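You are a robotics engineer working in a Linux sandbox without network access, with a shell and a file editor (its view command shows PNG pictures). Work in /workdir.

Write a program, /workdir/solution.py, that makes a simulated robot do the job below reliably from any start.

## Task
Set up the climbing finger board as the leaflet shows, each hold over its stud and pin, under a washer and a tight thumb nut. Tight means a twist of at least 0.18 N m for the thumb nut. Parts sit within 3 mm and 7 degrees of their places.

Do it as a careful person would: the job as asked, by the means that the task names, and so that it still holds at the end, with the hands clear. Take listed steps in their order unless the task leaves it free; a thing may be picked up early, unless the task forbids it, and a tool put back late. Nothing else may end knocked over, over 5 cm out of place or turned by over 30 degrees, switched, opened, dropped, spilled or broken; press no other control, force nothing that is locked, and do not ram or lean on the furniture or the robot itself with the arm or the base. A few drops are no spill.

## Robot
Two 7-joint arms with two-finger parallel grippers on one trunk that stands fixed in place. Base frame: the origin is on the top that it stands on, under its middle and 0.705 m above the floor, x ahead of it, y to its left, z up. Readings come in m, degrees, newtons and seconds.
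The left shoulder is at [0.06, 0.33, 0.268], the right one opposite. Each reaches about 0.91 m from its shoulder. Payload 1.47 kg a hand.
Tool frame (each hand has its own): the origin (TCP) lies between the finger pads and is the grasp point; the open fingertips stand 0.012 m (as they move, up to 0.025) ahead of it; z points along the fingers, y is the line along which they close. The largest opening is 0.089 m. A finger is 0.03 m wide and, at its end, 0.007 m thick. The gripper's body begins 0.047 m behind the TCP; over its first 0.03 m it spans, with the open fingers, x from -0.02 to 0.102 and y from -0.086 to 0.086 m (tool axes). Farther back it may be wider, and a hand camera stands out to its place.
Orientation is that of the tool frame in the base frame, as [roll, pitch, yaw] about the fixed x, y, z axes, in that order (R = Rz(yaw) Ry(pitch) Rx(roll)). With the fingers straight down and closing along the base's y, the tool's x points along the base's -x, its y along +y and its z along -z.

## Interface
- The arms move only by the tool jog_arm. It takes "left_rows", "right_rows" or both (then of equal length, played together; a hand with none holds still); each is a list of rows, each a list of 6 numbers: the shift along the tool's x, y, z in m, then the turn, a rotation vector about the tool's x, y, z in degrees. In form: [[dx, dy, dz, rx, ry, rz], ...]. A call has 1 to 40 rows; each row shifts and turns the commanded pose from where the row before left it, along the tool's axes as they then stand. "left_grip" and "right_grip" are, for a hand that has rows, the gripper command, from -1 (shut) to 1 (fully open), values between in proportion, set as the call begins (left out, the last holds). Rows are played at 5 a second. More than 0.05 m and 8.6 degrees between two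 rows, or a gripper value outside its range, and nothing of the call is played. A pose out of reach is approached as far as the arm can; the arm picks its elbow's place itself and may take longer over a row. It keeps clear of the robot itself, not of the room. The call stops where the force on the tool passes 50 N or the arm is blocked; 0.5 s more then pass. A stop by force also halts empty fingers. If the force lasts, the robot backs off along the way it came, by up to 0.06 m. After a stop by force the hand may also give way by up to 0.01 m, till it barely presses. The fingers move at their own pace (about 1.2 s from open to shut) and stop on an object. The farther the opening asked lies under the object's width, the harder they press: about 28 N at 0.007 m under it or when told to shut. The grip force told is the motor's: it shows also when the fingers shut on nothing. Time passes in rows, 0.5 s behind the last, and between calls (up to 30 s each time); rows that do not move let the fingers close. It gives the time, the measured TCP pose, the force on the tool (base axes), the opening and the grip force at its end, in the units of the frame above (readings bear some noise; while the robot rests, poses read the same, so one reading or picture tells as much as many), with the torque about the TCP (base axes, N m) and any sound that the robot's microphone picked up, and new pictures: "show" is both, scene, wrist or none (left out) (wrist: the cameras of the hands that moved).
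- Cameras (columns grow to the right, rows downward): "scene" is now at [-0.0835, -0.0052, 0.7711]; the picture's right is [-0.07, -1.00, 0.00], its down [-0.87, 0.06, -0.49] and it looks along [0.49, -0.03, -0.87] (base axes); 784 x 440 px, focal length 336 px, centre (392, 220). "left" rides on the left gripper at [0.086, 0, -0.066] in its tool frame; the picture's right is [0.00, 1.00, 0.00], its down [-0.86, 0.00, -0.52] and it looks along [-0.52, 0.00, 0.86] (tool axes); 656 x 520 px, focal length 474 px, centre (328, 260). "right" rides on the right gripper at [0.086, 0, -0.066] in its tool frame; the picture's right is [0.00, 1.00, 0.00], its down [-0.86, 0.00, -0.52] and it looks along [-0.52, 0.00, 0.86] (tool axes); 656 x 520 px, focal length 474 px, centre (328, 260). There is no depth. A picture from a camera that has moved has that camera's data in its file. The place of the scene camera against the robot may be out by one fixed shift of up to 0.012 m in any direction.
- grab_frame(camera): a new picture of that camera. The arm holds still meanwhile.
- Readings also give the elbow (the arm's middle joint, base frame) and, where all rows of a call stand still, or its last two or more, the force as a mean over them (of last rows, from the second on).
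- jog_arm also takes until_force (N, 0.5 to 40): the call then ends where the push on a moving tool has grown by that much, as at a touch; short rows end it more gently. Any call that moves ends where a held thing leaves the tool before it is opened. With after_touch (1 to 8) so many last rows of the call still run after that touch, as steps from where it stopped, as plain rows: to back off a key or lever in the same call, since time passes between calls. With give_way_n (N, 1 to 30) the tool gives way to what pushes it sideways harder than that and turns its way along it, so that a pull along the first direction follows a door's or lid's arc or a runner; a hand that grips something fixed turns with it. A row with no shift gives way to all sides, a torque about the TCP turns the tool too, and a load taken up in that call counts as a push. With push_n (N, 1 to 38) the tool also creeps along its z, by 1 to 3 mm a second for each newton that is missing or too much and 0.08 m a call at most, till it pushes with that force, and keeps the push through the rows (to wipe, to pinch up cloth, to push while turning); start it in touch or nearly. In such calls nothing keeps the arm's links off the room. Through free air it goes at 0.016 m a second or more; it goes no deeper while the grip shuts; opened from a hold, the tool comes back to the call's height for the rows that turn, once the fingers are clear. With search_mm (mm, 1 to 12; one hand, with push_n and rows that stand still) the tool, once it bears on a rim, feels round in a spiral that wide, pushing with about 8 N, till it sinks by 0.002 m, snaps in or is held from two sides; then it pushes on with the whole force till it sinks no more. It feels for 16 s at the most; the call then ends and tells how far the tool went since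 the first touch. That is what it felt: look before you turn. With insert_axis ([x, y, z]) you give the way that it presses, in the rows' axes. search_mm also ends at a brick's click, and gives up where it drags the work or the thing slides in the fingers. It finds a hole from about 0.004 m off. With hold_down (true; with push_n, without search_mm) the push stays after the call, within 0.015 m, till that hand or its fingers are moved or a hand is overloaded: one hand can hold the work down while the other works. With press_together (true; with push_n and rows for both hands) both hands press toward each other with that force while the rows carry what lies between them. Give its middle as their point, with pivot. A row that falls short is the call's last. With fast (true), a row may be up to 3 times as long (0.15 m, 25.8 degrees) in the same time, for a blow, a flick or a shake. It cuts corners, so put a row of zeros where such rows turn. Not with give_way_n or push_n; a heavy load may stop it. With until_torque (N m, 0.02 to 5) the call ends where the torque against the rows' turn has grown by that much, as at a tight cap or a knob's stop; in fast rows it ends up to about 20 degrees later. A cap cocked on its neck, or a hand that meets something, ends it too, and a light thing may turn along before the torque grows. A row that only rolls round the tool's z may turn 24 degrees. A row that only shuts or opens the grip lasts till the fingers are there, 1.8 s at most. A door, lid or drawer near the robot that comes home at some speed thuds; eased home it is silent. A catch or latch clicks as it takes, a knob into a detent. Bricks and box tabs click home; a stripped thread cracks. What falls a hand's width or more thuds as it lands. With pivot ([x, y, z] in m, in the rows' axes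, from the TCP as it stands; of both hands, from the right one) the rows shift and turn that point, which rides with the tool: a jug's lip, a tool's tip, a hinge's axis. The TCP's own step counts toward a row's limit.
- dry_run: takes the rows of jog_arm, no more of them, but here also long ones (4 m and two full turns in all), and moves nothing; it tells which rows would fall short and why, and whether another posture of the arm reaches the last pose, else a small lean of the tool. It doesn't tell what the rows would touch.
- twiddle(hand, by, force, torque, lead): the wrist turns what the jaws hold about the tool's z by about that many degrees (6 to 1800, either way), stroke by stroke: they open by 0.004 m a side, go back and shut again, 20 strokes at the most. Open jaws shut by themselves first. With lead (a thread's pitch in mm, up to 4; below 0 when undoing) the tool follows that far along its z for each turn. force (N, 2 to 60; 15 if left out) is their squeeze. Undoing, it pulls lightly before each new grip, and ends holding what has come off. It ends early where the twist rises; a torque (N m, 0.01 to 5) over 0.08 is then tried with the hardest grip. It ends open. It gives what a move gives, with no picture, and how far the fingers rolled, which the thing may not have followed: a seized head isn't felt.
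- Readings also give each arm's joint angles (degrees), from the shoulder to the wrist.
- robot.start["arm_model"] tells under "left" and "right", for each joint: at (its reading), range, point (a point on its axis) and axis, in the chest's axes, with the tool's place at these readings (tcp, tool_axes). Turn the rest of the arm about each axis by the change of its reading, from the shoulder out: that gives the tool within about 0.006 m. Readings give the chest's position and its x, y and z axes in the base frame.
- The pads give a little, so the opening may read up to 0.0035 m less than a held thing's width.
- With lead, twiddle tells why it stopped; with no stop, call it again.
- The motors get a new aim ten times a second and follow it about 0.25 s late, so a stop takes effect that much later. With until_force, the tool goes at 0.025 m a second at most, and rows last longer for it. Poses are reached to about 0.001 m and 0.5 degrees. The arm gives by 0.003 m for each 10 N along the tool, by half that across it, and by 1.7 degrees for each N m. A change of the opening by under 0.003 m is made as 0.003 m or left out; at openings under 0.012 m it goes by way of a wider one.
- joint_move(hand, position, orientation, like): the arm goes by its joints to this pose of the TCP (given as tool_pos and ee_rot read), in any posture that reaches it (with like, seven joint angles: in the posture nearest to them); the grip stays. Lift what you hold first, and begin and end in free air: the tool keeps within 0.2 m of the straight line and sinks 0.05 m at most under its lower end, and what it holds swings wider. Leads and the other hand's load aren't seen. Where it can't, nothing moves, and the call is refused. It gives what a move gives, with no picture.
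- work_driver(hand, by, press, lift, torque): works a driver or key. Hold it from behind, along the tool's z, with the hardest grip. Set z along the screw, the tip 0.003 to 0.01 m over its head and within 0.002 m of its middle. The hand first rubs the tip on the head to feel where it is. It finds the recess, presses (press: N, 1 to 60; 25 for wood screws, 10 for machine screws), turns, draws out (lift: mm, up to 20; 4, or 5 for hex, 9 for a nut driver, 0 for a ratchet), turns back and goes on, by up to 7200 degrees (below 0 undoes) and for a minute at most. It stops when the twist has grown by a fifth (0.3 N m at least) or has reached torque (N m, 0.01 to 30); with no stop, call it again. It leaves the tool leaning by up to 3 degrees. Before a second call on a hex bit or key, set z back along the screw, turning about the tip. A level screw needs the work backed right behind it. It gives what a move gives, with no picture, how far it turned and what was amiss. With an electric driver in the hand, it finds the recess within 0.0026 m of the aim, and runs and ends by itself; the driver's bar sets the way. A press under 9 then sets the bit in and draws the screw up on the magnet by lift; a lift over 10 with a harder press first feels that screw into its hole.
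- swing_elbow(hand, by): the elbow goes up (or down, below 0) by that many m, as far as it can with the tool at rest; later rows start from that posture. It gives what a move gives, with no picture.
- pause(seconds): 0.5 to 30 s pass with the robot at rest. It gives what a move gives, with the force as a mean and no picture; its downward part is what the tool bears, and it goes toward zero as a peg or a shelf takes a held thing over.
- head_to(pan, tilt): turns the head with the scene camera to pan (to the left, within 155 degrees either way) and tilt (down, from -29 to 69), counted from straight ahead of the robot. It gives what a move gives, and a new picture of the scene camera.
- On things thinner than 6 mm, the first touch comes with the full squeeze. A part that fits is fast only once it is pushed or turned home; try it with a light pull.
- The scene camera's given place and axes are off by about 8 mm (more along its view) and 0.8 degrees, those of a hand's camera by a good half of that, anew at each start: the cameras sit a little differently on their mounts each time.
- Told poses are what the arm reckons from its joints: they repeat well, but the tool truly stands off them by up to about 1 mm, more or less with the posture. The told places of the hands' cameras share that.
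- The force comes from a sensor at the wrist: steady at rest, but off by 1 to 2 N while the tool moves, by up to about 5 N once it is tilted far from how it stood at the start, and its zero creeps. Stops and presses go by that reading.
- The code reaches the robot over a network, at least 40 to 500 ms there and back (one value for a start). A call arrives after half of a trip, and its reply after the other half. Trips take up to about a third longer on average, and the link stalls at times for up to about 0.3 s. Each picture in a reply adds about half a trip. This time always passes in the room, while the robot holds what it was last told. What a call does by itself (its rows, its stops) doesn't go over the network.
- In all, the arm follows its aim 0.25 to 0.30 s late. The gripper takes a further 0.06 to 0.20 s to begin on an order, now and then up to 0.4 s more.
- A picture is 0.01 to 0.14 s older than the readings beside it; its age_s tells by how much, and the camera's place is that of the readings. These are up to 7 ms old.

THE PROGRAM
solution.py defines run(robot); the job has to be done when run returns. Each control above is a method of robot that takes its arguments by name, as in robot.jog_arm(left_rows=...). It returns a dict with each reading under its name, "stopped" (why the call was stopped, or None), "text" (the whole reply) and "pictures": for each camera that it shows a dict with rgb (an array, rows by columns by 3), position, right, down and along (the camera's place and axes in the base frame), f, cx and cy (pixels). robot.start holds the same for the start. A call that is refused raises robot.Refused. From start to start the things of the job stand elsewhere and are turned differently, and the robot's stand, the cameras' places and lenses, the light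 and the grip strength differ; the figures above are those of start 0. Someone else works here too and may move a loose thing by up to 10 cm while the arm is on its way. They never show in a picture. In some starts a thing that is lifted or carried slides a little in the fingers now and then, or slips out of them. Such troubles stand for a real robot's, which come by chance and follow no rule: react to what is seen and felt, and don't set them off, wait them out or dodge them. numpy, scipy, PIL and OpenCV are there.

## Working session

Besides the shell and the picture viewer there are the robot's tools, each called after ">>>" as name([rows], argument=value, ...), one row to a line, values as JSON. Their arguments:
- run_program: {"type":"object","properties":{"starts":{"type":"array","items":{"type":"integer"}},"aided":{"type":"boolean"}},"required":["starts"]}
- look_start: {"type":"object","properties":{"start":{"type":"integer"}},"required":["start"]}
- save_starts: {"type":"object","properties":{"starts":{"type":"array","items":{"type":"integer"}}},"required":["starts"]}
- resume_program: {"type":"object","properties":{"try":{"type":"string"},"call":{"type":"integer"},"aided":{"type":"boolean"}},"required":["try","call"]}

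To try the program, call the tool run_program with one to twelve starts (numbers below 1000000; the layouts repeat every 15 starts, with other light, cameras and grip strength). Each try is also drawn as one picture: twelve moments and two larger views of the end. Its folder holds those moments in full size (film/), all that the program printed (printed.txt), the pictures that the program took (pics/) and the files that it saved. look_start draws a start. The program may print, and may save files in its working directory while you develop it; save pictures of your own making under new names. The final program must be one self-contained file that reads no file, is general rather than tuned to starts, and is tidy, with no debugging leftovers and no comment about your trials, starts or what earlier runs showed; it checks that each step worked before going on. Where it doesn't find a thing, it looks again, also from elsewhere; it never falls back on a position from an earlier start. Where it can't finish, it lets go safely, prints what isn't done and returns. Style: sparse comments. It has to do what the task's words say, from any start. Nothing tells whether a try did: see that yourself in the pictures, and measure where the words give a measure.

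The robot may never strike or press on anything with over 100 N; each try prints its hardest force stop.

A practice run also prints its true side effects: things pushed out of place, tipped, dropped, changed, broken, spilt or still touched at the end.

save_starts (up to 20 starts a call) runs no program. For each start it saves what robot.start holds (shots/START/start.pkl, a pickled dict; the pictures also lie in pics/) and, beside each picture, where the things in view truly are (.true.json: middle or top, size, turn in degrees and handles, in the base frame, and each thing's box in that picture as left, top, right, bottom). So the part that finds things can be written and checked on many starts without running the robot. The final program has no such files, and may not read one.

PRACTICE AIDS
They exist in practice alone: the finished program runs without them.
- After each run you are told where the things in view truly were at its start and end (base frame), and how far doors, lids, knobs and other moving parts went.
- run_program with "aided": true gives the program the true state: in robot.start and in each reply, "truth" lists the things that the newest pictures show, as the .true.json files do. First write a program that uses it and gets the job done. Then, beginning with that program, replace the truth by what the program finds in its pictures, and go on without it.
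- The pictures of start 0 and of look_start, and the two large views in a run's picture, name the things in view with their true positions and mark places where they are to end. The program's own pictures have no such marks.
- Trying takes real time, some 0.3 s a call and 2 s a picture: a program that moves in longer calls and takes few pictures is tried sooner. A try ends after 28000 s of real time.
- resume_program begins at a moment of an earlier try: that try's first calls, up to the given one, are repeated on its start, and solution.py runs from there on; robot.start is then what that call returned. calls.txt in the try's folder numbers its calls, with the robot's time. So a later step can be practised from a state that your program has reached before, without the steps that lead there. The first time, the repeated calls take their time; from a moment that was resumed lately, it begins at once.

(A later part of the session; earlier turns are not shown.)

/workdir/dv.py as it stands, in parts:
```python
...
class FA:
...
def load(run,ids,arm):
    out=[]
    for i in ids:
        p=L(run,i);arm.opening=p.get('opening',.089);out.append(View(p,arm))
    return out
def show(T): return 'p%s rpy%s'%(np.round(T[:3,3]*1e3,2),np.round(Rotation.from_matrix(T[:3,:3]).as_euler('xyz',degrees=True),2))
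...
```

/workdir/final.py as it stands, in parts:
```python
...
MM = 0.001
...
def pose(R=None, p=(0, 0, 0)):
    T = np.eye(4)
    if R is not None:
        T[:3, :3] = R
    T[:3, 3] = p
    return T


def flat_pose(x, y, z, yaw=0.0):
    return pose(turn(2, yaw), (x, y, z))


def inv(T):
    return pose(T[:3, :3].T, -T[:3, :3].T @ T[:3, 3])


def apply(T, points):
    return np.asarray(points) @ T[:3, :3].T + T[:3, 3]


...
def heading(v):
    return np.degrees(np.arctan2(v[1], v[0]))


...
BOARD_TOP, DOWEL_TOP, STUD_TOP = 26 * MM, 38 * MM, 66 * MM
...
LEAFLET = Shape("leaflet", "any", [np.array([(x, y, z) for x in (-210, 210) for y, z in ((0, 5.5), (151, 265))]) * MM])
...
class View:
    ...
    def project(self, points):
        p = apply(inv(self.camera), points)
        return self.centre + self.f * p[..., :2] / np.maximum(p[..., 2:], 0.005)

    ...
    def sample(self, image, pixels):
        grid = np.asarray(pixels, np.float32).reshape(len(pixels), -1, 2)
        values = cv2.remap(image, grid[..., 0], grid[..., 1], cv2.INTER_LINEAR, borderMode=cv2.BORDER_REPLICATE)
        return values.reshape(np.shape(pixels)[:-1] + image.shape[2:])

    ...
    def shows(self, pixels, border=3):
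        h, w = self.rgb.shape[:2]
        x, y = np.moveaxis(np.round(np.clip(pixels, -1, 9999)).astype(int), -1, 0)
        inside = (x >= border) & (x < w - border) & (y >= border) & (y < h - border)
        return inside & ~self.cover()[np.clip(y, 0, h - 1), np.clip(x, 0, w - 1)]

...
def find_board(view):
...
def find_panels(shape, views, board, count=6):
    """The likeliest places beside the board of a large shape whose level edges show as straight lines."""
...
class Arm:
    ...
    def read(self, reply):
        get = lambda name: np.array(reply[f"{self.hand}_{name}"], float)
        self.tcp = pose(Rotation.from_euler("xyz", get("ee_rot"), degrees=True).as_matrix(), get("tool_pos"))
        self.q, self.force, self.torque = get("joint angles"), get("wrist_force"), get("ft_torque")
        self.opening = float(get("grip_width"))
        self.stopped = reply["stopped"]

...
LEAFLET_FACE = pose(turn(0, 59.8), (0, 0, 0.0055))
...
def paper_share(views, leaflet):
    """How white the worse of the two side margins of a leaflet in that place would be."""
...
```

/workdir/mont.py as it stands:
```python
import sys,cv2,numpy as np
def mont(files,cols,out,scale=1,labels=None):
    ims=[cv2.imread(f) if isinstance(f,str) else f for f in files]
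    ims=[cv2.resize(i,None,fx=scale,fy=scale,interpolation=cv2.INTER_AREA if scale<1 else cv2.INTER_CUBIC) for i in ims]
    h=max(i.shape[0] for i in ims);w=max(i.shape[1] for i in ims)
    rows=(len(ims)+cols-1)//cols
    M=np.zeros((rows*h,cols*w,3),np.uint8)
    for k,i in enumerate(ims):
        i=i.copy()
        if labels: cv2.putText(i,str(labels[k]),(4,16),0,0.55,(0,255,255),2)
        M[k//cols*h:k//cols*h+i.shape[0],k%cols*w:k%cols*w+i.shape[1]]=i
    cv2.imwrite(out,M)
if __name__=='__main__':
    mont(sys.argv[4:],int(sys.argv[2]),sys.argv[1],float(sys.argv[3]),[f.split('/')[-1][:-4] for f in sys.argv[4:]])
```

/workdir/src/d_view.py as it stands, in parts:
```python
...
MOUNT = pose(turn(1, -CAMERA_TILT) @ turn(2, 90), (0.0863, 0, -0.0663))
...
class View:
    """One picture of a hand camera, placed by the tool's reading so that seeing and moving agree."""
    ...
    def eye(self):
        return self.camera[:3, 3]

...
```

```bash
cd /workdir; cat src/e1_find.py; cat dv.py
```

```text
# ---------------------------------------------------------------- finding things

LEVELS = np.array([0, 9, 26]) * MM    # table, tray or mat, board


def from_above(view, z):
    """The picture laid on the level z at one pixel to the mm, which pixels were seen, and its corner."""
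    h, w = view.rgb.shape[:2]
    corners = np.clip(view.drop([(0, 0), (w, 0), (0, h), (w, h)], z), view.eye - 0.4, view.eye + 0.4)
    low, high = corners.min(0), corners.max(0) + 0.02
    image, seen = view.flattened(flat_pose(0, 0, z), low, high)
    return image, seen, np.r_[low[:2], z]


def peaks(response, seen, radius, least, corner):
    clear = cv2.erode(seen.astype(np.uint8), np.ones((2 * radius + 1,) * 2, np.uint8)) > 0
    y, x = np.nonzero((response == ndimage.maximum_filter(response, 2 * radius + 1)) & (response > least) & clear)
    order = np.argsort(-response[y, x])
    return (corner + np.c_[x, y, 0 * x] * MM)[order]


def kernel_grid(radius):
    x, y = np.meshgrid(*[np.arange(-radius, radius + 1)] * 2)
    return np.hypot(x, y), np.arctan2(y, x)


def dark_discs(view, z, radius):
    """Middles of the discs on the level z that are darker than all sides around them."""
    image, seen, corner = from_above(view, z)
    light = np.log(image.mean(2) + 15)
    r, angle = kernel_grid(int(1.25 * radius + 4))
    mean = lambda mask: cv2.filter2D(light, -1, mask / mask.sum())
    ring = (r > radius + 1) & (r < 1.25 * radius + 4)
    around = np.min([mean(ring & (np.cos(angle - a) > 0.6)) for a in np.arange(6) * np.pi / 3], 0)
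    return peaks(around - mean(r < radius), seen, radius, 0.15, corner)


def washer_rings(view, z):
    """Middles of the places on the level z with round edges of a washer's two sizes."""
    image, seen, corner = from_above(view, z)
    light = np.log(image.mean(2) + 15)
    gx, gy = (cv2.Sobel(light, -1, *order) / 8 for order in ((1, 0), (0, 1)))
    size = gx ** 2 + gy ** 2 + 0.015 ** 2
    r, angle = kernel_grid(14)
    roundness = []
    for radius in (11, 5):
        ring = np.exp(-((r - radius) / 1.2) ** 2)
        roundness.append((cv2.filter2D((gx ** 2 - gy ** 2) / size, -1, ring * np.cos(2 * angle))
                          + cv2.filter2D(2 * gx * gy / size, -1, ring * np.sin(2 * angle))) / ring.sum())
    return peaks(np.minimum(*roundness) + 0.3 * np.maximum(*roundness), seen, 8, 0.45, corner)


def pairs(points, apart, tolerance):
    """Middle and heading of each two points that lie so far apart."""
    return [((a + b) / 2, heading(b - a)) for i, a in enumerate(points) for b in points[:i]
            if abs(np.linalg.norm(b - a) - apart) < tolerance]


def best_fit(shape, guesses, views, **options):
    fits = [fit(shape, T, views, **options) for T in guesses]
    return max(fits, key=lambda f: f.merit, default=None)


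def refit(shape, T, views, doubts=LOOSE, reaches=(4, 2.5, 2)):
    """Fits a loose part, and takes it to lie flat unless the pictures clearly say otherwise."""
    found = fit(shape, T, views, doubts, reaches=reaches)
    axis, middle = found.pose[:3, 2], apply(found.pose, shape.middle)
    if angle_between(axis, UP) < 20:
        level = pose(swing(axis, UP) @ found.pose[:3, :3], middle) @ pose(p=-shape.middle)
        flat = fit(shape, level, views, (*doubts[:3], 0.02, 0.02, doubts[5]), reaches=(4, 2.5, 2))
        if flat.merit > found.merit - (0.15 if shape is WASHER else 0.05):
            return flat
    return found


def find_board(view):
    spots = dark_discs(view, BOARD_TOP, 13)[:30]
    holes = np.array(PEG_HOLES) * MM
    guesses = []
    for middle, yaw in pairs(spots, 80 * MM, 6 * MM):
        for way in (yaw, yaw + 180):
            T = flat_pose(*middle[:2], 0, way) @ flat_pose(*-holes[1], 0)
            miss, k = cKDTree(spots[:, :2]).query(apply(T, np.c_[holes, np.zeros(6)])[:, :2])
            if (miss < 7 * MM).sum() >= 5:
                guesses.append(rigid_fit(holes[miss < 7 * MM], spots[k[miss < 7 * MM]])[0])
    found = best_fit(BOARD, guesses, [view], doubts=(10, 10, 8, 1, 1, 3), reaches=(8, 5, 3, 2))
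    return found.pose if found and found.holes > 0.6 and found.score > 0.5 else None


def find_panels(shape, views, board, count=6):
    """The likeliest places beside the board of a large shape whose level edges show as straight lines."""
    corners = shape.points[shape.points[:, 2] == (shape.height if shape is not LEAFLET else shape.points[:, 2].min())]
    sides = [(a, b) for a in corners for b in corners if np.count_nonzero(a != b) == 1]
    face = shape.points[shape.points[:, 2] > 0][[0, 1, 3, 2, 0]]
    border = np.vstack([np.linspace(a, b, 14)[1:-1] for a, b in zip(face, face[1:])])
    guesses, nearness = [], []
    for view in views:
        canvas = np.ones(view.rgb.shape[:2], np.uint8)
        for channel in (0, 2):
            lines = cv2.createLineSegmentDetector().detect(np.ascontiguousarray(view.rgb[:, :, channel]))[0]
            for ends in [] if lines is None else lines.reshape(-1, 2, 2):
                p, q = view.drop(ends, corners[0, 2])
                if np.linalg.norm(ends[1] - ends[0]) > 25:
                    cv2.line(canvas, *map(tuple, np.round(ends).astype(int)), 0)
                if 0.04 < np.linalg.norm(q - p) < 0.45:
                    for start, end in ((p, q), (q, p)):
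                        guesses += [flat_pose(*start[:2], 0, heading(end - start) - heading(b - a))
                                    @ flat_pose(*-a[:2], 0) for a, b in sides]
        nearness.append(ramp(cv2.distanceTransform(canvas, cv2.DIST_L2, 3), 8, 2).astype(np.float32))
    if not guesses:
        return []
    guesses = np.array(guesses)
    points = np.einsum("nij,kj->nki", guesses[:, :3, :3], border) + guesses[:, None, :3, 3]
    hits, tries = 0, 8
    for view, near in zip(views, nearness):
        pixels = view.project(points)
        shown = view.shows(pixels)
        hits = hits + (view.sample(near, pixels) * shown).reshape(-1, 4, 12).sum(2)
        tries = tries + shown.reshape(-1, 4, 12).sum(2)
    beside = (np.abs(apply(inv(board), points)[..., :2]) > BOARD.points[:, :2].max(0) - 0.02).any(2).all(1)
    merit, middles, fits = np.sqrt(hits / tries).sum(1) * beside, points.mean(1), []
    for _ in range(count):
        k = merit.argmax()
        fits.append(fit(shape, guesses[k], views, (10, 10, 0.1, 0.02, 0.02, 3), reaches=(10, 6, 3, 2)))
        merit[np.linalg.norm(middles - middles[k], axis=1) < 0.015] = 0
    return fits


def resting_turns(shape):
    """Ways in which a part may lie."""
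    yaws = np.arange(0, 360, 15)
    if shape is PEG:
        return [np.eye(3)] + [turn(2, yaw) @ turn(1, tilt) for tilt in (25, 50, 70, 90) for yaw in yaws]
    if shape is NUT:
        return ([turn(1, tilt) @ turn(2, spin) for tilt in (0, 180) for spin in (0, 15)]
                + [turn(2, yaw) @ turn(1, tilt) for tilt in (20, 45, 90, 150) for yaw in yaws])
    rolls = (0, 90) if shape in RUNGS.values() else (0, 180)
    return [turn(2, yaw) @ turn(0, roll) for roll in rolls for yaw in yaws]


def colour_guesses(shape, view, pixel, views, count):
    """Poses at the pixel that put most of the part on its colour in all views, each unlike the others."""
    turns = np.array(resting_turns(shape))
    hull = shape.points[ConvexHull(shape.points).vertices] - shape.middle
    probes = hull[(hull / np.ptp(hull, axis=0) @ np.vstack([circle(1, 10) + UP * z for z in (-1, 1)]).T).argmax(0)]
    probes = np.einsum("nij,kj->nki", turns, np.vstack([0.92 * probes, 0.6 * probes[::2]]))
    heights = LEVELS[:, None] - (hull @ turns[:, 2].T).min(0)
    aside = np.vstack([np.zeros(3), circle(0.08 * shape.size, 5), circle(0.17 * shape.size, 7)])
    middles = view.drop(pixel, heights[..., None])[None] + aside[:, None, None]
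    hits, tries = 0, 3
    for other in views:
        points = (middles[..., None, :] + probes).reshape(-1, probes.shape[1], 3)
        shown = other.sees(points)
        hits = hits + (other.sample(other.likeness(shape.colour), other.project(points)) * shown).sum(1)
        tries = tries + shown.sum(1)
    merit = (hits / tries).reshape(-1, len(turns))
    middles, best, guesses = middles.reshape(-1, len(turns), 3), merit.max(0), []
    while len(guesses) < count and best.max() > max(0.45, merit.max() - 0.15):
        k = best.argmax()
        guesses.append(pose(turns[k], middles[merit[:, k].argmax(), k] - turns[k] @ shape.middle))
        alike = turns[:, :, 2] @ turns[k, :, 2] if shape.round else ((turns * turns[k]).sum((1, 2)) - 1) / 2
        best[(np.abs(alike) if shape is PEG else alike) > 0.8] = 0
    return guesses


def guesses_in(shape, view, views, known):
    """For each spot of the view that may be such a part and is not yet explained, the poses worth fitting."""
    def unexplained(point):
        pixel = view.project(point)
        return all(np.linalg.norm(view.project(apply(f.pose, shape.middle)) - pixel) > 0.012 * view.scale(point)
                   for f in known)

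    if shape is WASHER:
        for point in filter(unexplained, washer_rings(view, 20 * MM)[:12]):
            yield [flat_pose(*view.drop(view.project(point), z + shape.height)[:2], z)
                   for z in np.r_[LEVELS, 16 * MM, 48 * MM]]
        return
    if len(shape.holes) == 2:
        a, b = np.array(shape.holes)[:, 0] * MM
        for middle, yaw in pairs(dark_discs(view, 30 * MM, 4)[:40], b - a, 0.07 * (b - a) + MM):
            pixel = view.project(middle)
            if unexplained(middle) and view.sample(view.likeness(shape.colour), [pixel])[0] > 0.3:
                yield [flat_pose(*view.drop(pixel, z + shape.height)[:2], z, yaw + way) @ flat_pose(-(a + b) / 2, 0, 0)
                       for z in LEVELS for way in (0, 180)[:2 - shape.reversible]]
    mask = (view.likeness(shape.colour) > 0.5) & ~view.cover()
    for _ in range(2 if shape.round else 1):
        for f in known:
            mask &= ~view.paint(shape.bodies, f.pose, 4)
        blobs = cv2.morphologyEx(mask.astype(np.uint8), cv2.MORPH_OPEN, np.ones((5, 5), np.uint8))
        _, _, stats, pixels = cv2.connectedComponentsWithStats(blobs)
        before = len(known)
        for area, pixel in zip(stats[1:, cv2.CC_STAT_AREA], pixels[1:]):
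            point = view.drop(pixel, 0.025)
            share = area / view.scale(point) ** 2 / (np.ptp(shape.points[:, :2], axis=0).prod())
            if 0.35 < share < (9 if shape is PEG else 2.5) and unexplained(point):
                yield colour_guesses(shape, view, pixel, views, 2 if shape is PEG else 5)
        if len(known) == before:
            break


def find_parts(shape, views, others=()):
    """Fits, best first, of the parts of one kind that at least two views show, besides those at the other poses."""
    known = [Fit(shape, T, 9, 1, 1) for T in others]
    for view in views:
        for guesses in guesses_in(shape, view, views, known):
            if not guesses:
                continue
            middle = apply(guesses[0], shape.middle)
            showing = [v for v in views if v.shows(v.project(middle))]
            if len(showing) < 2:
                continue
            search = dict(doubts=(10, 10, 6, 15, 15, 20), reaches=(12, 8, 5, 3, 2))
            found = best_fit(shape, guesses, showing, **search)
            if not shape.reversible and found.score > 0.3 and found.merit < 1.3:
                turned = [found.pose @ shape.half_turn(axis) for axis in range(3)]
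                found = best_fit(shape, [found.pose] + turned, showing, **search)
            upended = shape.reversible and found.pose[2, 2] < 0
            found = refit(shape, found.pose @ shape.half_turn(0) if upended else found.pose, showing)
            middle = apply(found.pose, shape.middle)
            twins = [f for f in known if np.linalg.norm(apply(f.pose, shape.middle) - middle) < 0.015]
            if found.convincing and -6 * MM < apply(found.pose, shape.points)[:, 2].min() < 0.07:
                if all(found.merit > f.merit for f in twins):
                    known[:] = [f for f in known if f not in twins] + [found]
    return sorted(known[len(others):], key=lambda f: -f.merit)


exec(open('/workdir/dev.py').read())
from ld import L,S,uv,xy
from mont import mont
import time,sys
class FA:
    def __init__(s): s.mount=MOUNT.copy();s.opening=.089;s.calibrated=False;s.room=Room();s.tcp=np.eye(4)
def load(run,ids,arm):
    out=[]
    for i in ids:
        p=L(run,i);arm.opening=p.get('opening',.089);out.append(View(p,arm))
    return out
def show(T): return 'p%s rpy%s'%(np.round(T[:3,3]*1e3,2),np.round(Rotation.from_matrix(T[:3,:3]).as_euler('xyz',degrees=True),2))
def overlay(view,items,zoom=1,box=None,gamma=1):
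    im=np.ascontiguousarray(view.rgb[:,:,::-1]);o=np.zeros(2)
    if gamma!=1: im=(255*(im/255.)**gamma).astype(np.uint8)
    if box is not None:
        c=view.project(box[0]) if len(box[0])==3 else np.array(box[0]);o=np.round(c-np.array(box[1:])/2)
        im=cv2.warpAffine(im,np.array([[1,0,-o[0]],[0,1,-o[1]]]),tuple(box[1:]))
    im=cv2.resize(im,None,fx=zoom,fy=zoom,interpolation=cv2.INTER_CUBIC)
    for shape,T in items:
        for P,N,k in shape.edges(apply(inv(T),view.eye),(5 if zoom>2 else 4)/view.scale(apply(T,shape.middle))):
            if not len(P): continue
            px=view.project(apply(T,P))
            for p,ok in zip(px,view.shows(px)):
                q=(p-o+.5)*zoom-.5
                if np.abs(q).max()<5000: cv2.circle(im,tuple(np.round(q*8).astype(int)),8 if zoom>1.5 else 4,(255,255,0) if ok else (255,0,255),-1,cv2.LINE_AA,3)
    return im
B0=flat_pose(.416,.093,0,45)
def calib(run,ids):
    arm=FA();V=load(run,ids,arm)
    f=fit(BOARD,B0,V,(5,5,1,.1,.1,2),reaches=(20,14,10,6,4,2.5,2,2),calibrate=True);arm.calibrated=True
    for v in V: v.covered=None
    return arm,f,V
def grid(im,low,step,every=20):
    im=np.ascontiguousarray(np.nan_to_num(im)[::-1,:,::-1].astype(np.uint8));h,w=im.shape[:2]
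    for g in range(-600,700,every):
        x=int(round((g*MM-low[0])/step));y=h-1-int(round((g*MM-low[1])/step))
        cv2.line(im,(x,0),(x,8),(0,0,255));cv2.putText(im,str(g),(x,18),0,.33,(255,0,0));cv2.line(im,(0,y),(8,y),(0,0,255));cv2.putText(im,str(g),(9,y),0,.33,(255,0,0))
    return im
def mosaic(V,plane,low,high,step):
    st=[]
    for v in V:
        im,ok=v.flattened(plane,low,high,step);im[~ok]=np.nan;st.append(im)
    import warnings;warnings.simplefilter('ignore')
    return grid(np.nanmedian(st,0),low,step)
def rp(run,i,arms=None):
    p=pickle.load(open(glob.glob(f'/workdir/runs/{run}*/p{i:03d}.pkl')[0],'rb'));p['rgb']=cv2.imdecode(p['rgb'],1)
    a=FA() if arms is None else arms[p['hand']]
    if arms is None: a.mount=p['mount'];a.calibrated=p.get('calibrated',p['board'] is not None);a.room.board=p['board']
    a.opening=p['opening'];a.tcp=p['tcp'];a.load=None;v=View(p,a);v.p=p;return v
def state(run,name='state.pkl'): return pickle.load(open(glob.glob(f'/workdir/runs/{run}*/{name}')[0],'rb'))
BY={s.name:s for s in STOCK}
def pics(run,ids,out='v/a.png',cols=5,scale=.5,items=None):
    ims=[]
    for i in ids:
        v=rp(run,i);ims.append(overlay(v,items) if items else v.rgb[:,:,::-1].copy())
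    mont(ims,cols,out,scale,list(ids))
class FR:
    class Refused(Exception): pass
    def __init__(s,i=4): s.start=S(i)
exec(open('/workdir/ldstate.py').read())
def note(*a): pass
def bench(run,name='state.pkl'):
    job=Job(FR());restore(job,state(run,name),True);return job
```

```bash
cd /workdir; cat src/d_view.py | head -120; cat runs/028_start66/pics/006_right.json; cat runs/028_start66/calls.txt | cut -c1-150 | head -40; ls runs/028_start66/pics | grep png | tr '\n' ' '
```

```text
# ---------------------------------------------------------------- pictures

CAMERA_TILT = 31.14
MOUNT = pose(turn(1, -CAMERA_TILT) @ turn(2, 90), (0.0863, 0, -0.0663))

# Middle and half width of the hue in degrees, then the range of the saturation.
COLOURS = {"red": (1, 11, 0.38, 1.2), "yellow": (49, 11, 0.45, 1.2), "green": (130, 32, 0.3, 1.2),
           "blue": (216, 18, 0.4, 1.2), "purple": (283, 38, 0.25, 1.2), "dark": (17, 14, 0.22, 0.55)}
VIVID = set(COLOURS) - {"dark"}


def ramp(x, low, high):
    return np.clip((x - low) / (high - low), 0, 1)


def finger_bodies(opening):
    """The two fingers as convex pieces in the tool's frame."""
    tip, pad = tip_reach(opening) / MM, opening / 2 / MM
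    pieces = [block((-16, 16), (pad, pad + 6), (tip - 38, tip)),
              block((-8, 8), (pad, pad + 12), (tip - 38, tip - 10)),
              np.vstack([block((-16, 16), (pad + 4, pad + 18), (tip - 38,)), block((-16, 16), (12, 28), (-75,))]),
              np.vstack([block((-9, 9), (pad + 4, pad + 18), (tip - 38,)),
                         block((-9, 9), (pad + 20, pad + 34), (tip - 61,))])]
    return pieces + [piece * [1, -1, 1] for piece in pieces]


class View:
    """One picture of a hand camera, placed by the tool's reading so that seeing and moving agree."""

    def __init__(self, picture, arm):
        self.rgb = np.ascontiguousarray(picture["rgb"][:, :, :3])
        self.f, self.centre = picture["f"], np.array([picture["cx"], picture["cy"]]) - 0.5
        self.arm, self.tool, self.opening = arm, arm.tcp, arm.opening
        self.smooth = cv2.GaussianBlur(self.rgb.astype(np.float32), (0, 0), 0.7)
        self.maps = {}
        self.covered = None

    @property
    def camera(self):
        return self.tool @ self.arm.mount

    @property
    def eye(self):
        return self.camera[:3, 3]

    def project(self, points):
        p = apply(inv(self.camera), points)
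        return self.centre + self.f * p[..., :2] / np.maximum(p[..., 2:], 0.005)

    def rays(self, pixels):
        flat = (np.asarray(pixels, float) - self.centre) / self.f
        return unit(np.concatenate([flat, np.ones_like(flat[..., :1])], -1) @ self.camera[:3, :3].T)

    def drop(self, pixels, z):
        """Where the pixels' rays meet the level z."""
        rays = self.rays(pixels)
        return self.eye + rays * (z - self.eye[2]) / np.minimum(rays[..., 2:], -0.05)

    def scale(self, point):
        """Pixels to the metre at a point."""
        return self.f / max(apply(inv(self.camera), point)[2], 0.03)

    def paint(self, bodies, T, grow=0):
        mask = np.zeros(self.rgb.shape[:2], np.uint8)
        for body in bodies:
            pixels = np.clip(self.project(apply(T, body)), -3000, 3000)
            cv2.fillConvexPoly(mask, cv2.convexHull(np.round(pixels * 8).astype(np.int32)), 1, shift=3)
        return cv2.dilate(mask, np.ones((2 * grow + 1,) * 2, np.uint8)) > 0

    def cover(self, bodies=(), T=np.eye(4), grow=3):
        """Leaves out what the fingers and the given bodies hide."""
        if self.covered is None:
            self.covered = self.paint(finger_bodies(self.opening), self.tool, 6 if self.arm.calibrated else 45)
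        if len(bodies):
            self.covered = self.covered | self.paint(bodies, T, grow)
        return self.covered

    def sample(self, image, pixels):
        grid = np.asarray(pixels, np.float32).reshape(len(pixels), -1, 2)
        values = cv2.remap(image, grid[..., 0], grid[..., 1], cv2.INTER_LINEAR, borderMode=cv2.BORDER_REPLICATE)
        return values.reshape(np.shape(pixels)[:-1] + image.shape[2:])

    def flattened(self, plane, low, high, step=MM):
        """The picture laid on the x-y plane of a frame between two corners, and which pixels of it were seen."""
        x, y = np.meshgrid(np.arange(low[0], high[0], step), np.arange(low[1], high[1], step))
        pixels = self.project(apply(plane, np.stack([x, y, 0 * x], -1)))
        return self.sample(self.smooth, pixels), self.shows(pixels)

    def shows(self, pixels, border=3):
        h, w = self.rgb.shape[:2]
        x, y = np.moveaxis(np.round(np.clip(pixels, -1, 9999)).astype(int), -1, 0)
        inside = (x >= border) & (x < w - border) & (y >= border) & (y < h - border)
        return inside & ~self.cover()[np.clip(y, 0, h - 1), np.clip(x, 0, w - 1)]

    def sees(self, points, border=3):
        """Which points are in the picture and not behind the board."""
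        seen = self.shows(self.project(points), border)
        if self.arm.calibrated:
            p, eye = (apply(inv(self.arm.room.board), each) for each in (points, self.eye))
            crossing = p + (eye - p) * (BOARD_TOP - p[..., 2:]) / (eye[2] - p[..., 2:])
            over = (np.abs(crossing[..., :2]) < BOARD.points[:, :2].max(0) + MM).all(-1)
            seen = seen & ~(over & (p[..., 2] < BOARD_TOP - 3 * MM))
        return seen

    def likeness(self, colour):
        """From 0 to 1, how much each pixel has that colour."""
        if colour not in self.maps:
            hue, saturation, value = cv2.split(cv2.cvtColor(self.smooth / 255, cv2.COLOR_RGB2HSV))
            bright = np.percentile(value[::4, ::4], 70)
            if colour in COLOURS:
                middle, half, low, high = COLOURS[colour]
                if colour == "yellow":    # it pales toward lemon in glare and deepens toward orange in shade
                    burnt = ramp(value, 0.95, 0.99)
                    middle, half, low = middle + 7 * burnt, half + 7 * ramp(saturation, 0.6, 0.72), low - 0.15 * burnt
                like = (ramp(np.abs(wrapped(hue - middle)), half + 3, half - 3) * ramp(value, 0.04, 0.08)
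                        * ramp(saturation, low - 0.06, low + 0.06) * ramp(saturation, high + 0.06, high - 0.06))
            elif colour == "black":
                like = ramp(value / bright, 0.58, 0.4) * ramp((saturation - 0.25) * value, 0.05, 0.02)
            else:
                like = ramp(value / bright, 0.6, 1.0) * ramp(saturation, 0.3, 0.15)
{"position": [0.42, -0.1592, 0.4819], "right": [0.0004, 0.9654, 0.261], "down": [0.992, -0.0334, 0.122], "along": [0.1265, 0.2588, -0.9576], "f": 474.1, "cx": 328.0, "cy": 260.0, "age_s": 0.013}1 1.7 s jog_arm
2 2.8 s jog_arm
3 5.3 s jog_arm
4 7.0 s jog_arm
5 7.2 s grab_frame
6 10.1 s jog_arm
7 10.3 s grab_frame
8 12.0 s jog_arm
9 12.2 s grab_frame
10 15.1 s joint_move
11 15.3 s grab_frame
12 18.9 s jog_arm
13 19.1 s grab_frame
14 21.7 s jog_arm
15 21.9 s grab_frame
16 24.2 s jog_arm
17 24.4 s grab_frame
18 28.1 s jog_arm
19 28.4 s grab_frame
20 30.2 s jog_arm
21 30.4 s grab_frame
22 32.5 s jog_arm
23 32.7 s grab_frame
24 35.5 s joint_move
25 35.7 s grab_frame
26 38.6 s jog_arm
27 38.8 s grab_frame
28 40.3 s jog_arm
29 41.2 s jog_arm
30 42.6 s jog_arm
31 42.8 s grab_frame
32 45.3 s jog_arm
33 45.5 s grab_frame
34 47.1 s jog_arm
35 47.4 s grab_frame
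36 50.5 s joint_move
37 50.7 s grab_frame
38 54.4 s jog_arm
39 54.6 s grab_frame
40 56.3 s jog_arm
000_left.png 000_right.png 000_scene.png 006_right.png 008_right.png 011_right.png 013_right.png 016_right.png 018_right.png 021_right.png 023_right.png 026_right.png 028_right.png 031_right.png 033_right.png 038_right.png 040_right.png 043_right.png 045_right.png 048_right.png 050_right.png 053_right.png 055_right.png 058_right.png 060_right.png 062_right.png 065_right.png 070_right.png 073_right.png 075_right.png 078_right.png 080_right.png 083_right.png 085_right.png 088_right.png 090_right.png 093_right.png 095_right.png 098_right.png 
```

```bash
cd /workdir; cat > m66.py <<'E'
import cv2,glob
from mont import mont
fs=sorted(glob.glob('runs/028_start66/pics/*.png'))
fs=[f for f in fs if 'scene' in f or ('right' in f and '000' not in f)][:15]
mont([cv2.resize(cv2.imread(f),(656,520)) for f in fs],5,'v/a.png',.55,[f[-13:-4] for f in fs])
E
python m66.py
```

```text
(no output)
```

View /workdir/v/a.png

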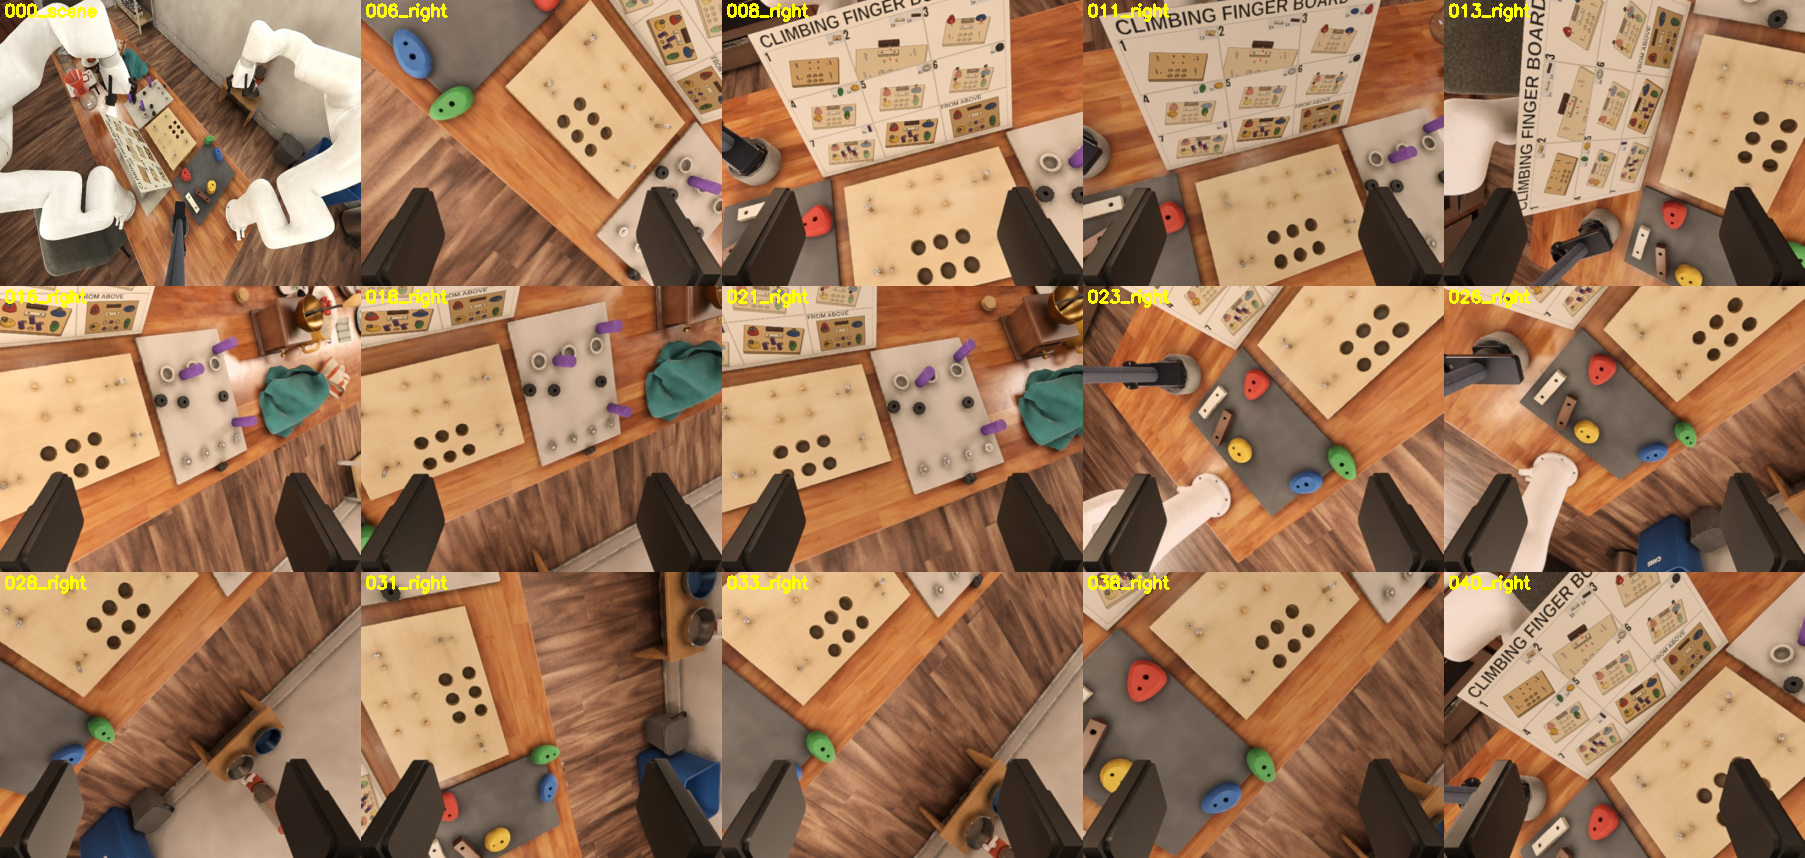

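```bash
cd /workdir; cat > l66.py <<'E'
exec(open('dv.py').read())
import json
def jv(path,arm):
    j=json.load(open(path[:-4]+'.json'));j['rgb']=cv2.imread(path)[:,:,::-1]
    C=np.eye(4);C[:3,:3]=np.array([j['right'],j['down'],j['along']]).T;C[:3,3]=j['position']
    U,_,Vt=np.linalg.svd(C[:3,:3]);C[:3,:3]=U@Vt
    arm.tcp=C@inv(MOUNT);return View(j,arm)
if __name__=='__main__':
  arm=FA();d='runs/028_start66/pics/'
  b=find_board(jv(d+'006_right.png',arm));print(show(b));b=flat_pose(*b[:2,3],0,heading(b[:,0]))
  V=[jv(d+f'{i:03d}_right.png',arm) for i in (8,11,13)]
  for n in (2,3):
    for f in find_panels(LEAFLET,V[:n],b):
        print(n,show(inv(b)@f.pose),'%.2f %.2f'%(f.score,f.seen),paper_share(V[:n],f.pose))
  for v in V:
    hsv=cv2.cvtColor(v.smooth/255,cv2.COLOR_RGB2HSV);print(np.percentile(hsv[::4,::4,2],70))
  print(cv2.cvtColor(V[0].smooth/255,cv2.COLOR_RGB2HSV)[[120,200,100,400],[80,130,510,350]])
E
python l66.py; sed -n 120,140p src/d_view.py; grep -n '"white"' src/*.py
```

```text
p[413.45  93.75  -3.98] rpy[ 0.18 -0.07 45.21]
2 p[  3.53 153.24  -0.02] rpy[-0.   -0.01  0.04] 0.99 0.78 0.27823001083631355
2 p[-71.17 259.21  -0.  ] rpy[   0.     -0.   -179.79] 0.35 0.90 0.0
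2 p[-32.12 153.14  -0.01] rpy[ 0.   -0.01  0.02] 0.58 0.74 0.0
2 p[-131.07  338.88   -0.01] rpy[  0.01  -0.   179.55] 0.34 0.77 0.0
2 p[-151.    338.21   -0.01] rpy[  0.     0.   179.61] 0.36 0.74 0.0
2 p[ 28.25 255.75  -0.01] rpy[   0.     -0.   -179.64] 0.36 0.96 0.07832287400602721
3 p[  3.83 152.6   -0.04] rpy[-0.01 -0.01  0.01] 0.97 0.73 0.288175400988809
3 p[-79.13 152.42   0.  ] rpy[ 0.   -0.    0.02] 0.61 0.70 1.2425012273602506e-06
3 p[-153.65  336.92   -0.02] rpy[  0.02   0.   179.02] 0.34 0.78 0.0
3 p[-15.87 373.72  -0.  ] rpy[  0.01   0.   169.53] 0.25 0.84 0.19786678753877268
3 p[-32.26 152.43   0.  ] rpy[ 0.   -0.    0.01] 0.59 0.74 0.0
3 p[-150.95  337.32   -0.01] rpy[  0.01   0.   179.32] 0.31 0.78 0.0
0.90621394
0.7811584
0.83524173
[[29.4933  0.2416  0.9458]
 [30.4138  0.253   0.914 ]
 [30.3446  0.2422  0.9232]
 [32.6125  0.4026  0.9257]]
                like = ramp(value / bright, 0.6, 1.0) * ramp(saturation, 0.3, 0.15)
            self.maps[colour] = like.astype(np.float32)
        return self.maps[colour]

    def find_edges(self, pixels, normals, reach, inside):
        """Offset along each normal to the likeliest edge, and how distinct that edge is."""
        steps = np.arange(-reach - 2, reach + 2.1, 0.5)
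        lines = pixels[:, None] + normals[:, None] * steps[:, None]
        colours = self.sample(self.smooth, lines)
        slope = colours[:, 2:] - colours[:, :-2]
        light = ndimage.maximum_filter1d(colours.mean(2), 9, axis=1)[:, 1:-1] + 25
        rise = np.maximum(slope.mean(2), 0) if inside in ("hole", "post") else np.sqrt((slope ** 2).mean(2))
        peak = (rise[:, 1:-1] >= rise[:, :-2]) & (rise[:, 1:-1] > rise[:, 2:])
        distinct = (rise / light)[:, 2:-2] * peak[:, 1:-1]
        if inside not in ("hole", "bore", "post", "any"):
            like = self.sample(self.likeness(inside), lines)
            floor = 0.05 if inside in VIVID else 0.25
            distinct = distinct * (floor + (1 - floor) * like[:, :-6] * (1 - 0.85 * like[:, 6:]))
        offsets = steps[3:-3]
        k = (np.sqrt(np.minimum(distinct, 0.3)) / (1 + (offsets / reach) ** 2)).argmax(1)
        i = np.arange(len(k))
src/h_survey.py:20:        seen = [view.sample(view.likeness("white"), view.project(margin))[view.shows(view.project(margin))]
```

```bash
cd /workdir; cat > cast.py <<'E'
exec(open('l66.py').read().split("if __name__")[0])
import os,re
from multiprocessing import Pool
def one(d):
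    try:
        fs=sorted(f for f in glob.glob(d+'/pics/*.png') if '000_' not in f and 'scene' not in f)
        arm=FA();b=None;k=0
        while b is None and k<5: v0=jv(fs[k],arm);b=find_board(v0);k+=1
        b=flat_pose(*b[:2,3],0,heading(b[:,0]))
        V=[jv(f,arm) for f in fs[k:k+2]]
        F=find_panels(LEAFLET,V,b);F.sort(key=lambda f:-f.score*f.seen);f=F[0]
        def col(v,P):
            px=v.project(P);ok=v.shows(px);return np.median(v.sample(v.smooth,px)[ok],0) if ok.sum()>5 else np.full(3,np.nan)
        bp=apply(b,[(x*MM,y*MM,BOARD_TOP) for x in range(-130,131,20) for y in range(-90,91,20)])
        pp=apply(f.pose@LEAFLET_FACE,[(s*x,y,0) for s in (-1,1) for x in (.19,.2) for y in np.arange(.01,.25,.01)])
        B=col(V[0],bp);Pp=col(V[0],pp)
        L=[x for x in fs if 'left' in x][0];vl=jv(L,arm);BL=col(vl,bp)
        n=lambda c:np.round(c[[0,2]]/c[1],2)
        return d[5:],round(f.score,2),round(F[1].score,2),round(paper_share(V,f.pose),2),'paper',n(Pp),int(Pp[1]),'board',n(B),int(B[1]),'ratio',n(B/Pp),'left board',n(BL),BL[1].round(),np.round((inv(b)@f.pose)[:2,3]*1e3)
    except Exception as e: return d,repr(e)
ds={}
for d in sorted(glob.glob('runs/0*_start*')):
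    if int(d[5:8])>=16 and len(glob.glob(d+'/pics/*.png'))>25: ds[d.split('start')[1]]=d
with Pool(6) as p:
    for r in p.map(one,sorted(ds.values(),key=lambda d:int(d.split('start')[1]))): print(*r)
E
nproc; time python cast.py
```

```text
2
024_start31 0.99 0.5 0.83 paper [1.   0.98] 234 board [1.08 0.84] 221 ratio [1.08 0.86] left board [1.06 0.84] 239.0 [ -3. 154.]
024_start33 0.95 0.51 0.81 paper [1.03 0.95] 212 board [1.1  0.84] 207 ratio [1.06 0.88] left board [1.09 0.84] 222.0 [  1. 156.]
024_start36 0.63 0.43 0.85 paper [1.03 0.94] 223 board [1.1  0.82] 219 ratio [1.07 0.87] left board [1.1  0.82] 223.0 [  8. 155.]
024_start38 1.0 0.49 0.66 paper [1.01 0.94] 208 board [1.08 0.81] 223 ratio [1.08 0.86] left board [1.14 0.78] 179.0 [  0. 153.]
026_start39 0.78 0.49 0.81 paper [1.02 0.97] 226 board [1.08 0.85] 213 ratio [1.06 0.88] left board [1.1  0.83] 205.0 [  2. 156.]
022_start40 0.84 0.48 0.81 paper [1.02 0.9 ] 182 board [1.11 0.77] 179 ratio [1.08 0.86] left board [1.14 0.76] 164.0 [  4. 162.]
024_start41 0.95 0.77 0.84 paper [1.   0.95] 198 board [1.08 0.82] 198 ratio [1.08 0.86] left board [1.16 0.76] 164.0 [ -4. 151.]
027_start42 0.85 0.49 0.82 paper [1.06 0.92] 231 board [1.05 0.81] 242 ratio [0.99 0.88] left board [1.07 0.83] 236.0 [  3. 160.]
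027_start43 0.94 0.87 0.86 paper [1.02 0.96] 210 board [1.1  0.83] 207 ratio [1.07 0.87] left board [1.14 0.79] 200.0 [ -4. 158.]
027_start44 0.76 0.4 0.84 paper [1.02 0.95] 209 board [1.1  0.81] 196 ratio [1.07 0.86] left board [1.06 0.85] 225.0 [ -1. 156.]
022_start45 0.95 0.91 0.86 paper [1.01 0.94] 247 board [1.1  0.82] 216 ratio [1.09 0.87] left board [1.17 0.78] 193.0 [ -6. 150.]
026_start46 0.99 0.44 0.86 paper [1.03 0.96] 238 board [1.12 0.82] 220 ratio [1.09 0.86] left board [1. 1.] 255.0 [  1. 160.]
022_start47 0.98 0.61 0.84 paper [1.03 0.94] 215 board [1.11 0.82] 211 ratio [1.07 0.87] left board [1.13 0.8 ] 201.0 [ -1. 151.]
027_start48 0.78 0.45 0.86 paper [1.02 0.98] 225 board [1.09 0.85] 215 ratio [1.06 0.87] left board [1.07 0.85] 217.0 [ -1. 158.]
022_start49 0.95 0.63 0.85 paper [1.04 0.93] 207 board [1.1  0.82] 209 ratio [1.06 0.88] left board [1.13 0.78] 225.0 [  1. 150.]
022_start50 0.62 0.35 0.68 paper [1.1  0.92] 213 board [1.18 0.8 ] 201 ratio [1.08 0.88] left board [1.15 0.79] 191.0 [  0. 155.]
027_start51 1.0 0.54 0.82 paper [1.05 0.95] 232 board [1.08 0.85] 236 ratio [1.02 0.89] left board [1.07 0.85] 222.0 [  1. 152.]
022_start52 0.99 0.81 0.85 paper [1.03 0.94] 214 board [1.11 0.82] 203 ratio [1.08 0.87] left board [1.08 0.81] 214.0 [  2. 154.]
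027_start53 0.78 0.45 0.86 paper [1.01 0.96] 233 board [1.09 0.83] 217 ratio [1.07 0.87] left board [1.11 0.81] 183.0 [  1. 150.]
027_start54 0.77 0.4 0.82 paper [1.04 0.95] 204 board [1.1  0.82] 208 ratio [1.06 0.87] left board [1.12 0.8 ] 202.0 [  1. 159.]
027_start55 0.92 0.42 0.85 paper [1.02 0.95] 230 board [1.08 0.84] 220 ratio [1.06 0.88] left board [1.09 0.84] 215.0 [ -3. 155.]
027_start56 0.62 0.47 0.77 paper [1.01 1.  ] 228 board [1.08 0.88] 211 ratio [1.08 0.88] left board [1.07 0.85] 201.0 [  3. 149.]
028_start57 0.96 0.5 0.85 paper [1.02 0.96] 187 board [1.1  0.84] 186 ratio [1.08 0.87] left board [1.09 0.84] 189.0 [ -0. 151.]
028_start58 0.73 0.6 0.85 paper [1.01 0.96] 238 board [1.07 0.84] 224 ratio [1.06 0.88] left board [1.09 0.82] 200.0 [  7. 155.]
028_start59 0.82 0.51 0.84 paper [1.04 0.97] 193 board [1.12 0.84] 185 ratio [1.08 0.87] left board [1.12 0.83] 220.0 [ -1. 145.]
027_start60 0.95 0.43 0.78 paper [1.03 0.93] 195 board [1.11 0.81] 197 ratio [1.08 0.87] left board [1.16 0.77] 187.0 [ -0. 152.]
027_start61 0.4 0.4 0.68 paper [1. 1.] 254 board [1.   0.88] 254 ratio [1.   0.88] left board [1.06 0.85] 240.0 [ -2. 340.]
024_start62 0.71 0.69 0.85 paper [1.04 0.96] 216 board [1.11 0.84] 214 ratio [1.07 0.87] left board [1.12 0.82] 203.0 [ 12. 165.]
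028_start63 0.93 0.8 0.59 paper [1.07 0.89] 166 board [1.15 0.78] 201 ratio [1.07 0.88] left board [1.08 0.79] 181.0 [ -0. 151.]
024_start64 0.71 0.58 0.8 paper [1.03 0.97] 207 board [1.09 0.85] 207 ratio [1.06 0.88] left board [1.09 0.84] 187.0 [  2. 150.]
024_start65 0.6 0.73 0.88 paper [1.02 0.95] 204 board [1.1  0.83] 191 ratio [1.08 0.87] left board [1.13 0.79] 181.0 [  1. 152.]
runs/028_start66 IndexError('list index out of range')
027_start67 0.97 0.49 0.8 paper [1.01 0.96] 246 board [1.04 0.84] 243 ratio [1.04 0.87] left board [1.12 0.81] 219.0 [ -2. 158.]
028_start68 0.81 0.43 0.76 paper [1.   0.98] 221 board [1.07 0.84] 222 ratio [1.07 0.86] left board [1.07 0.84] 237.0 [  2. 151.]
028_start69 0.77 0.65 0.0 paper [1.13 0.87] 171 board [1.14 0.83] 198 ratio [1.01 0.95] left board [1.13 0.83] 209.0 [146. 163.]
028_start70 1.0 0.46 0.86 paper [0.95 0.99] 224 board [1.02 0.86] 217 ratio [1.08 0.87] left board [1.07 0.84] 213.0 [ -2. 156.]
028_start71 0.87 0.68 0.82 paper [1.   0.97] 222 board [1.06 0.86] 218 ratio [1.06 0.88] left board [1.06 0.83] 214.0 [  2. 146.]
028_start75 0.36 0.3 0.36 paper [1.51 0.67] 106 board [1.11 0.82] 200 ratio [0.73 1.23] left board [1.12 0.82] 222.0 [-15. 248.]
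028_start76 0.59 0.53 0.75 paper [1.01 0.93] 176 board [1.1  0.81] 170 ratio [1.08 0.87] left board [1.11 0.8 ] 192.0 [ 19. 162.]
026_start77 0.96 0.47 0.86 paper [1.03 0.95] 236 board [1.09 0.84] 229 ratio [1.06 0.88] left board [1.21 0.78] 210.0 [  0. 157.]
026_start79 0.66 0.51 0.48 paper [1.09 0.87] 212 board [1.18 0.76] 208 ratio [1.08 0.87] left board [1.14 0.73] 162.0 [ 12. 155.]
026_start80 0.98 0.48 0.88 paper [1.   0.99] 252 board [1.06 0.86] 239 ratio [1.06 0.87] left board [1.05 0.85] 225.0 [  2. 156.]
028_start82 0.98 0.64 0.79 paper [1.03 0.95] 213 board [1.1  0.84] 222 ratio [1.07 0.88] left board [1.1  0.87] 205.0 [ -7. 158.]
026_start95 0.66 0.72 0.81 paper [1.04 0.97] 205 board [1.1  0.86] 213 ratio [1.06 0.89] left board [1.09 0.85] 219.0 [ -1. 151.]
real	0m13.327s
user	0m25.090s
sys	0m0.760s
```

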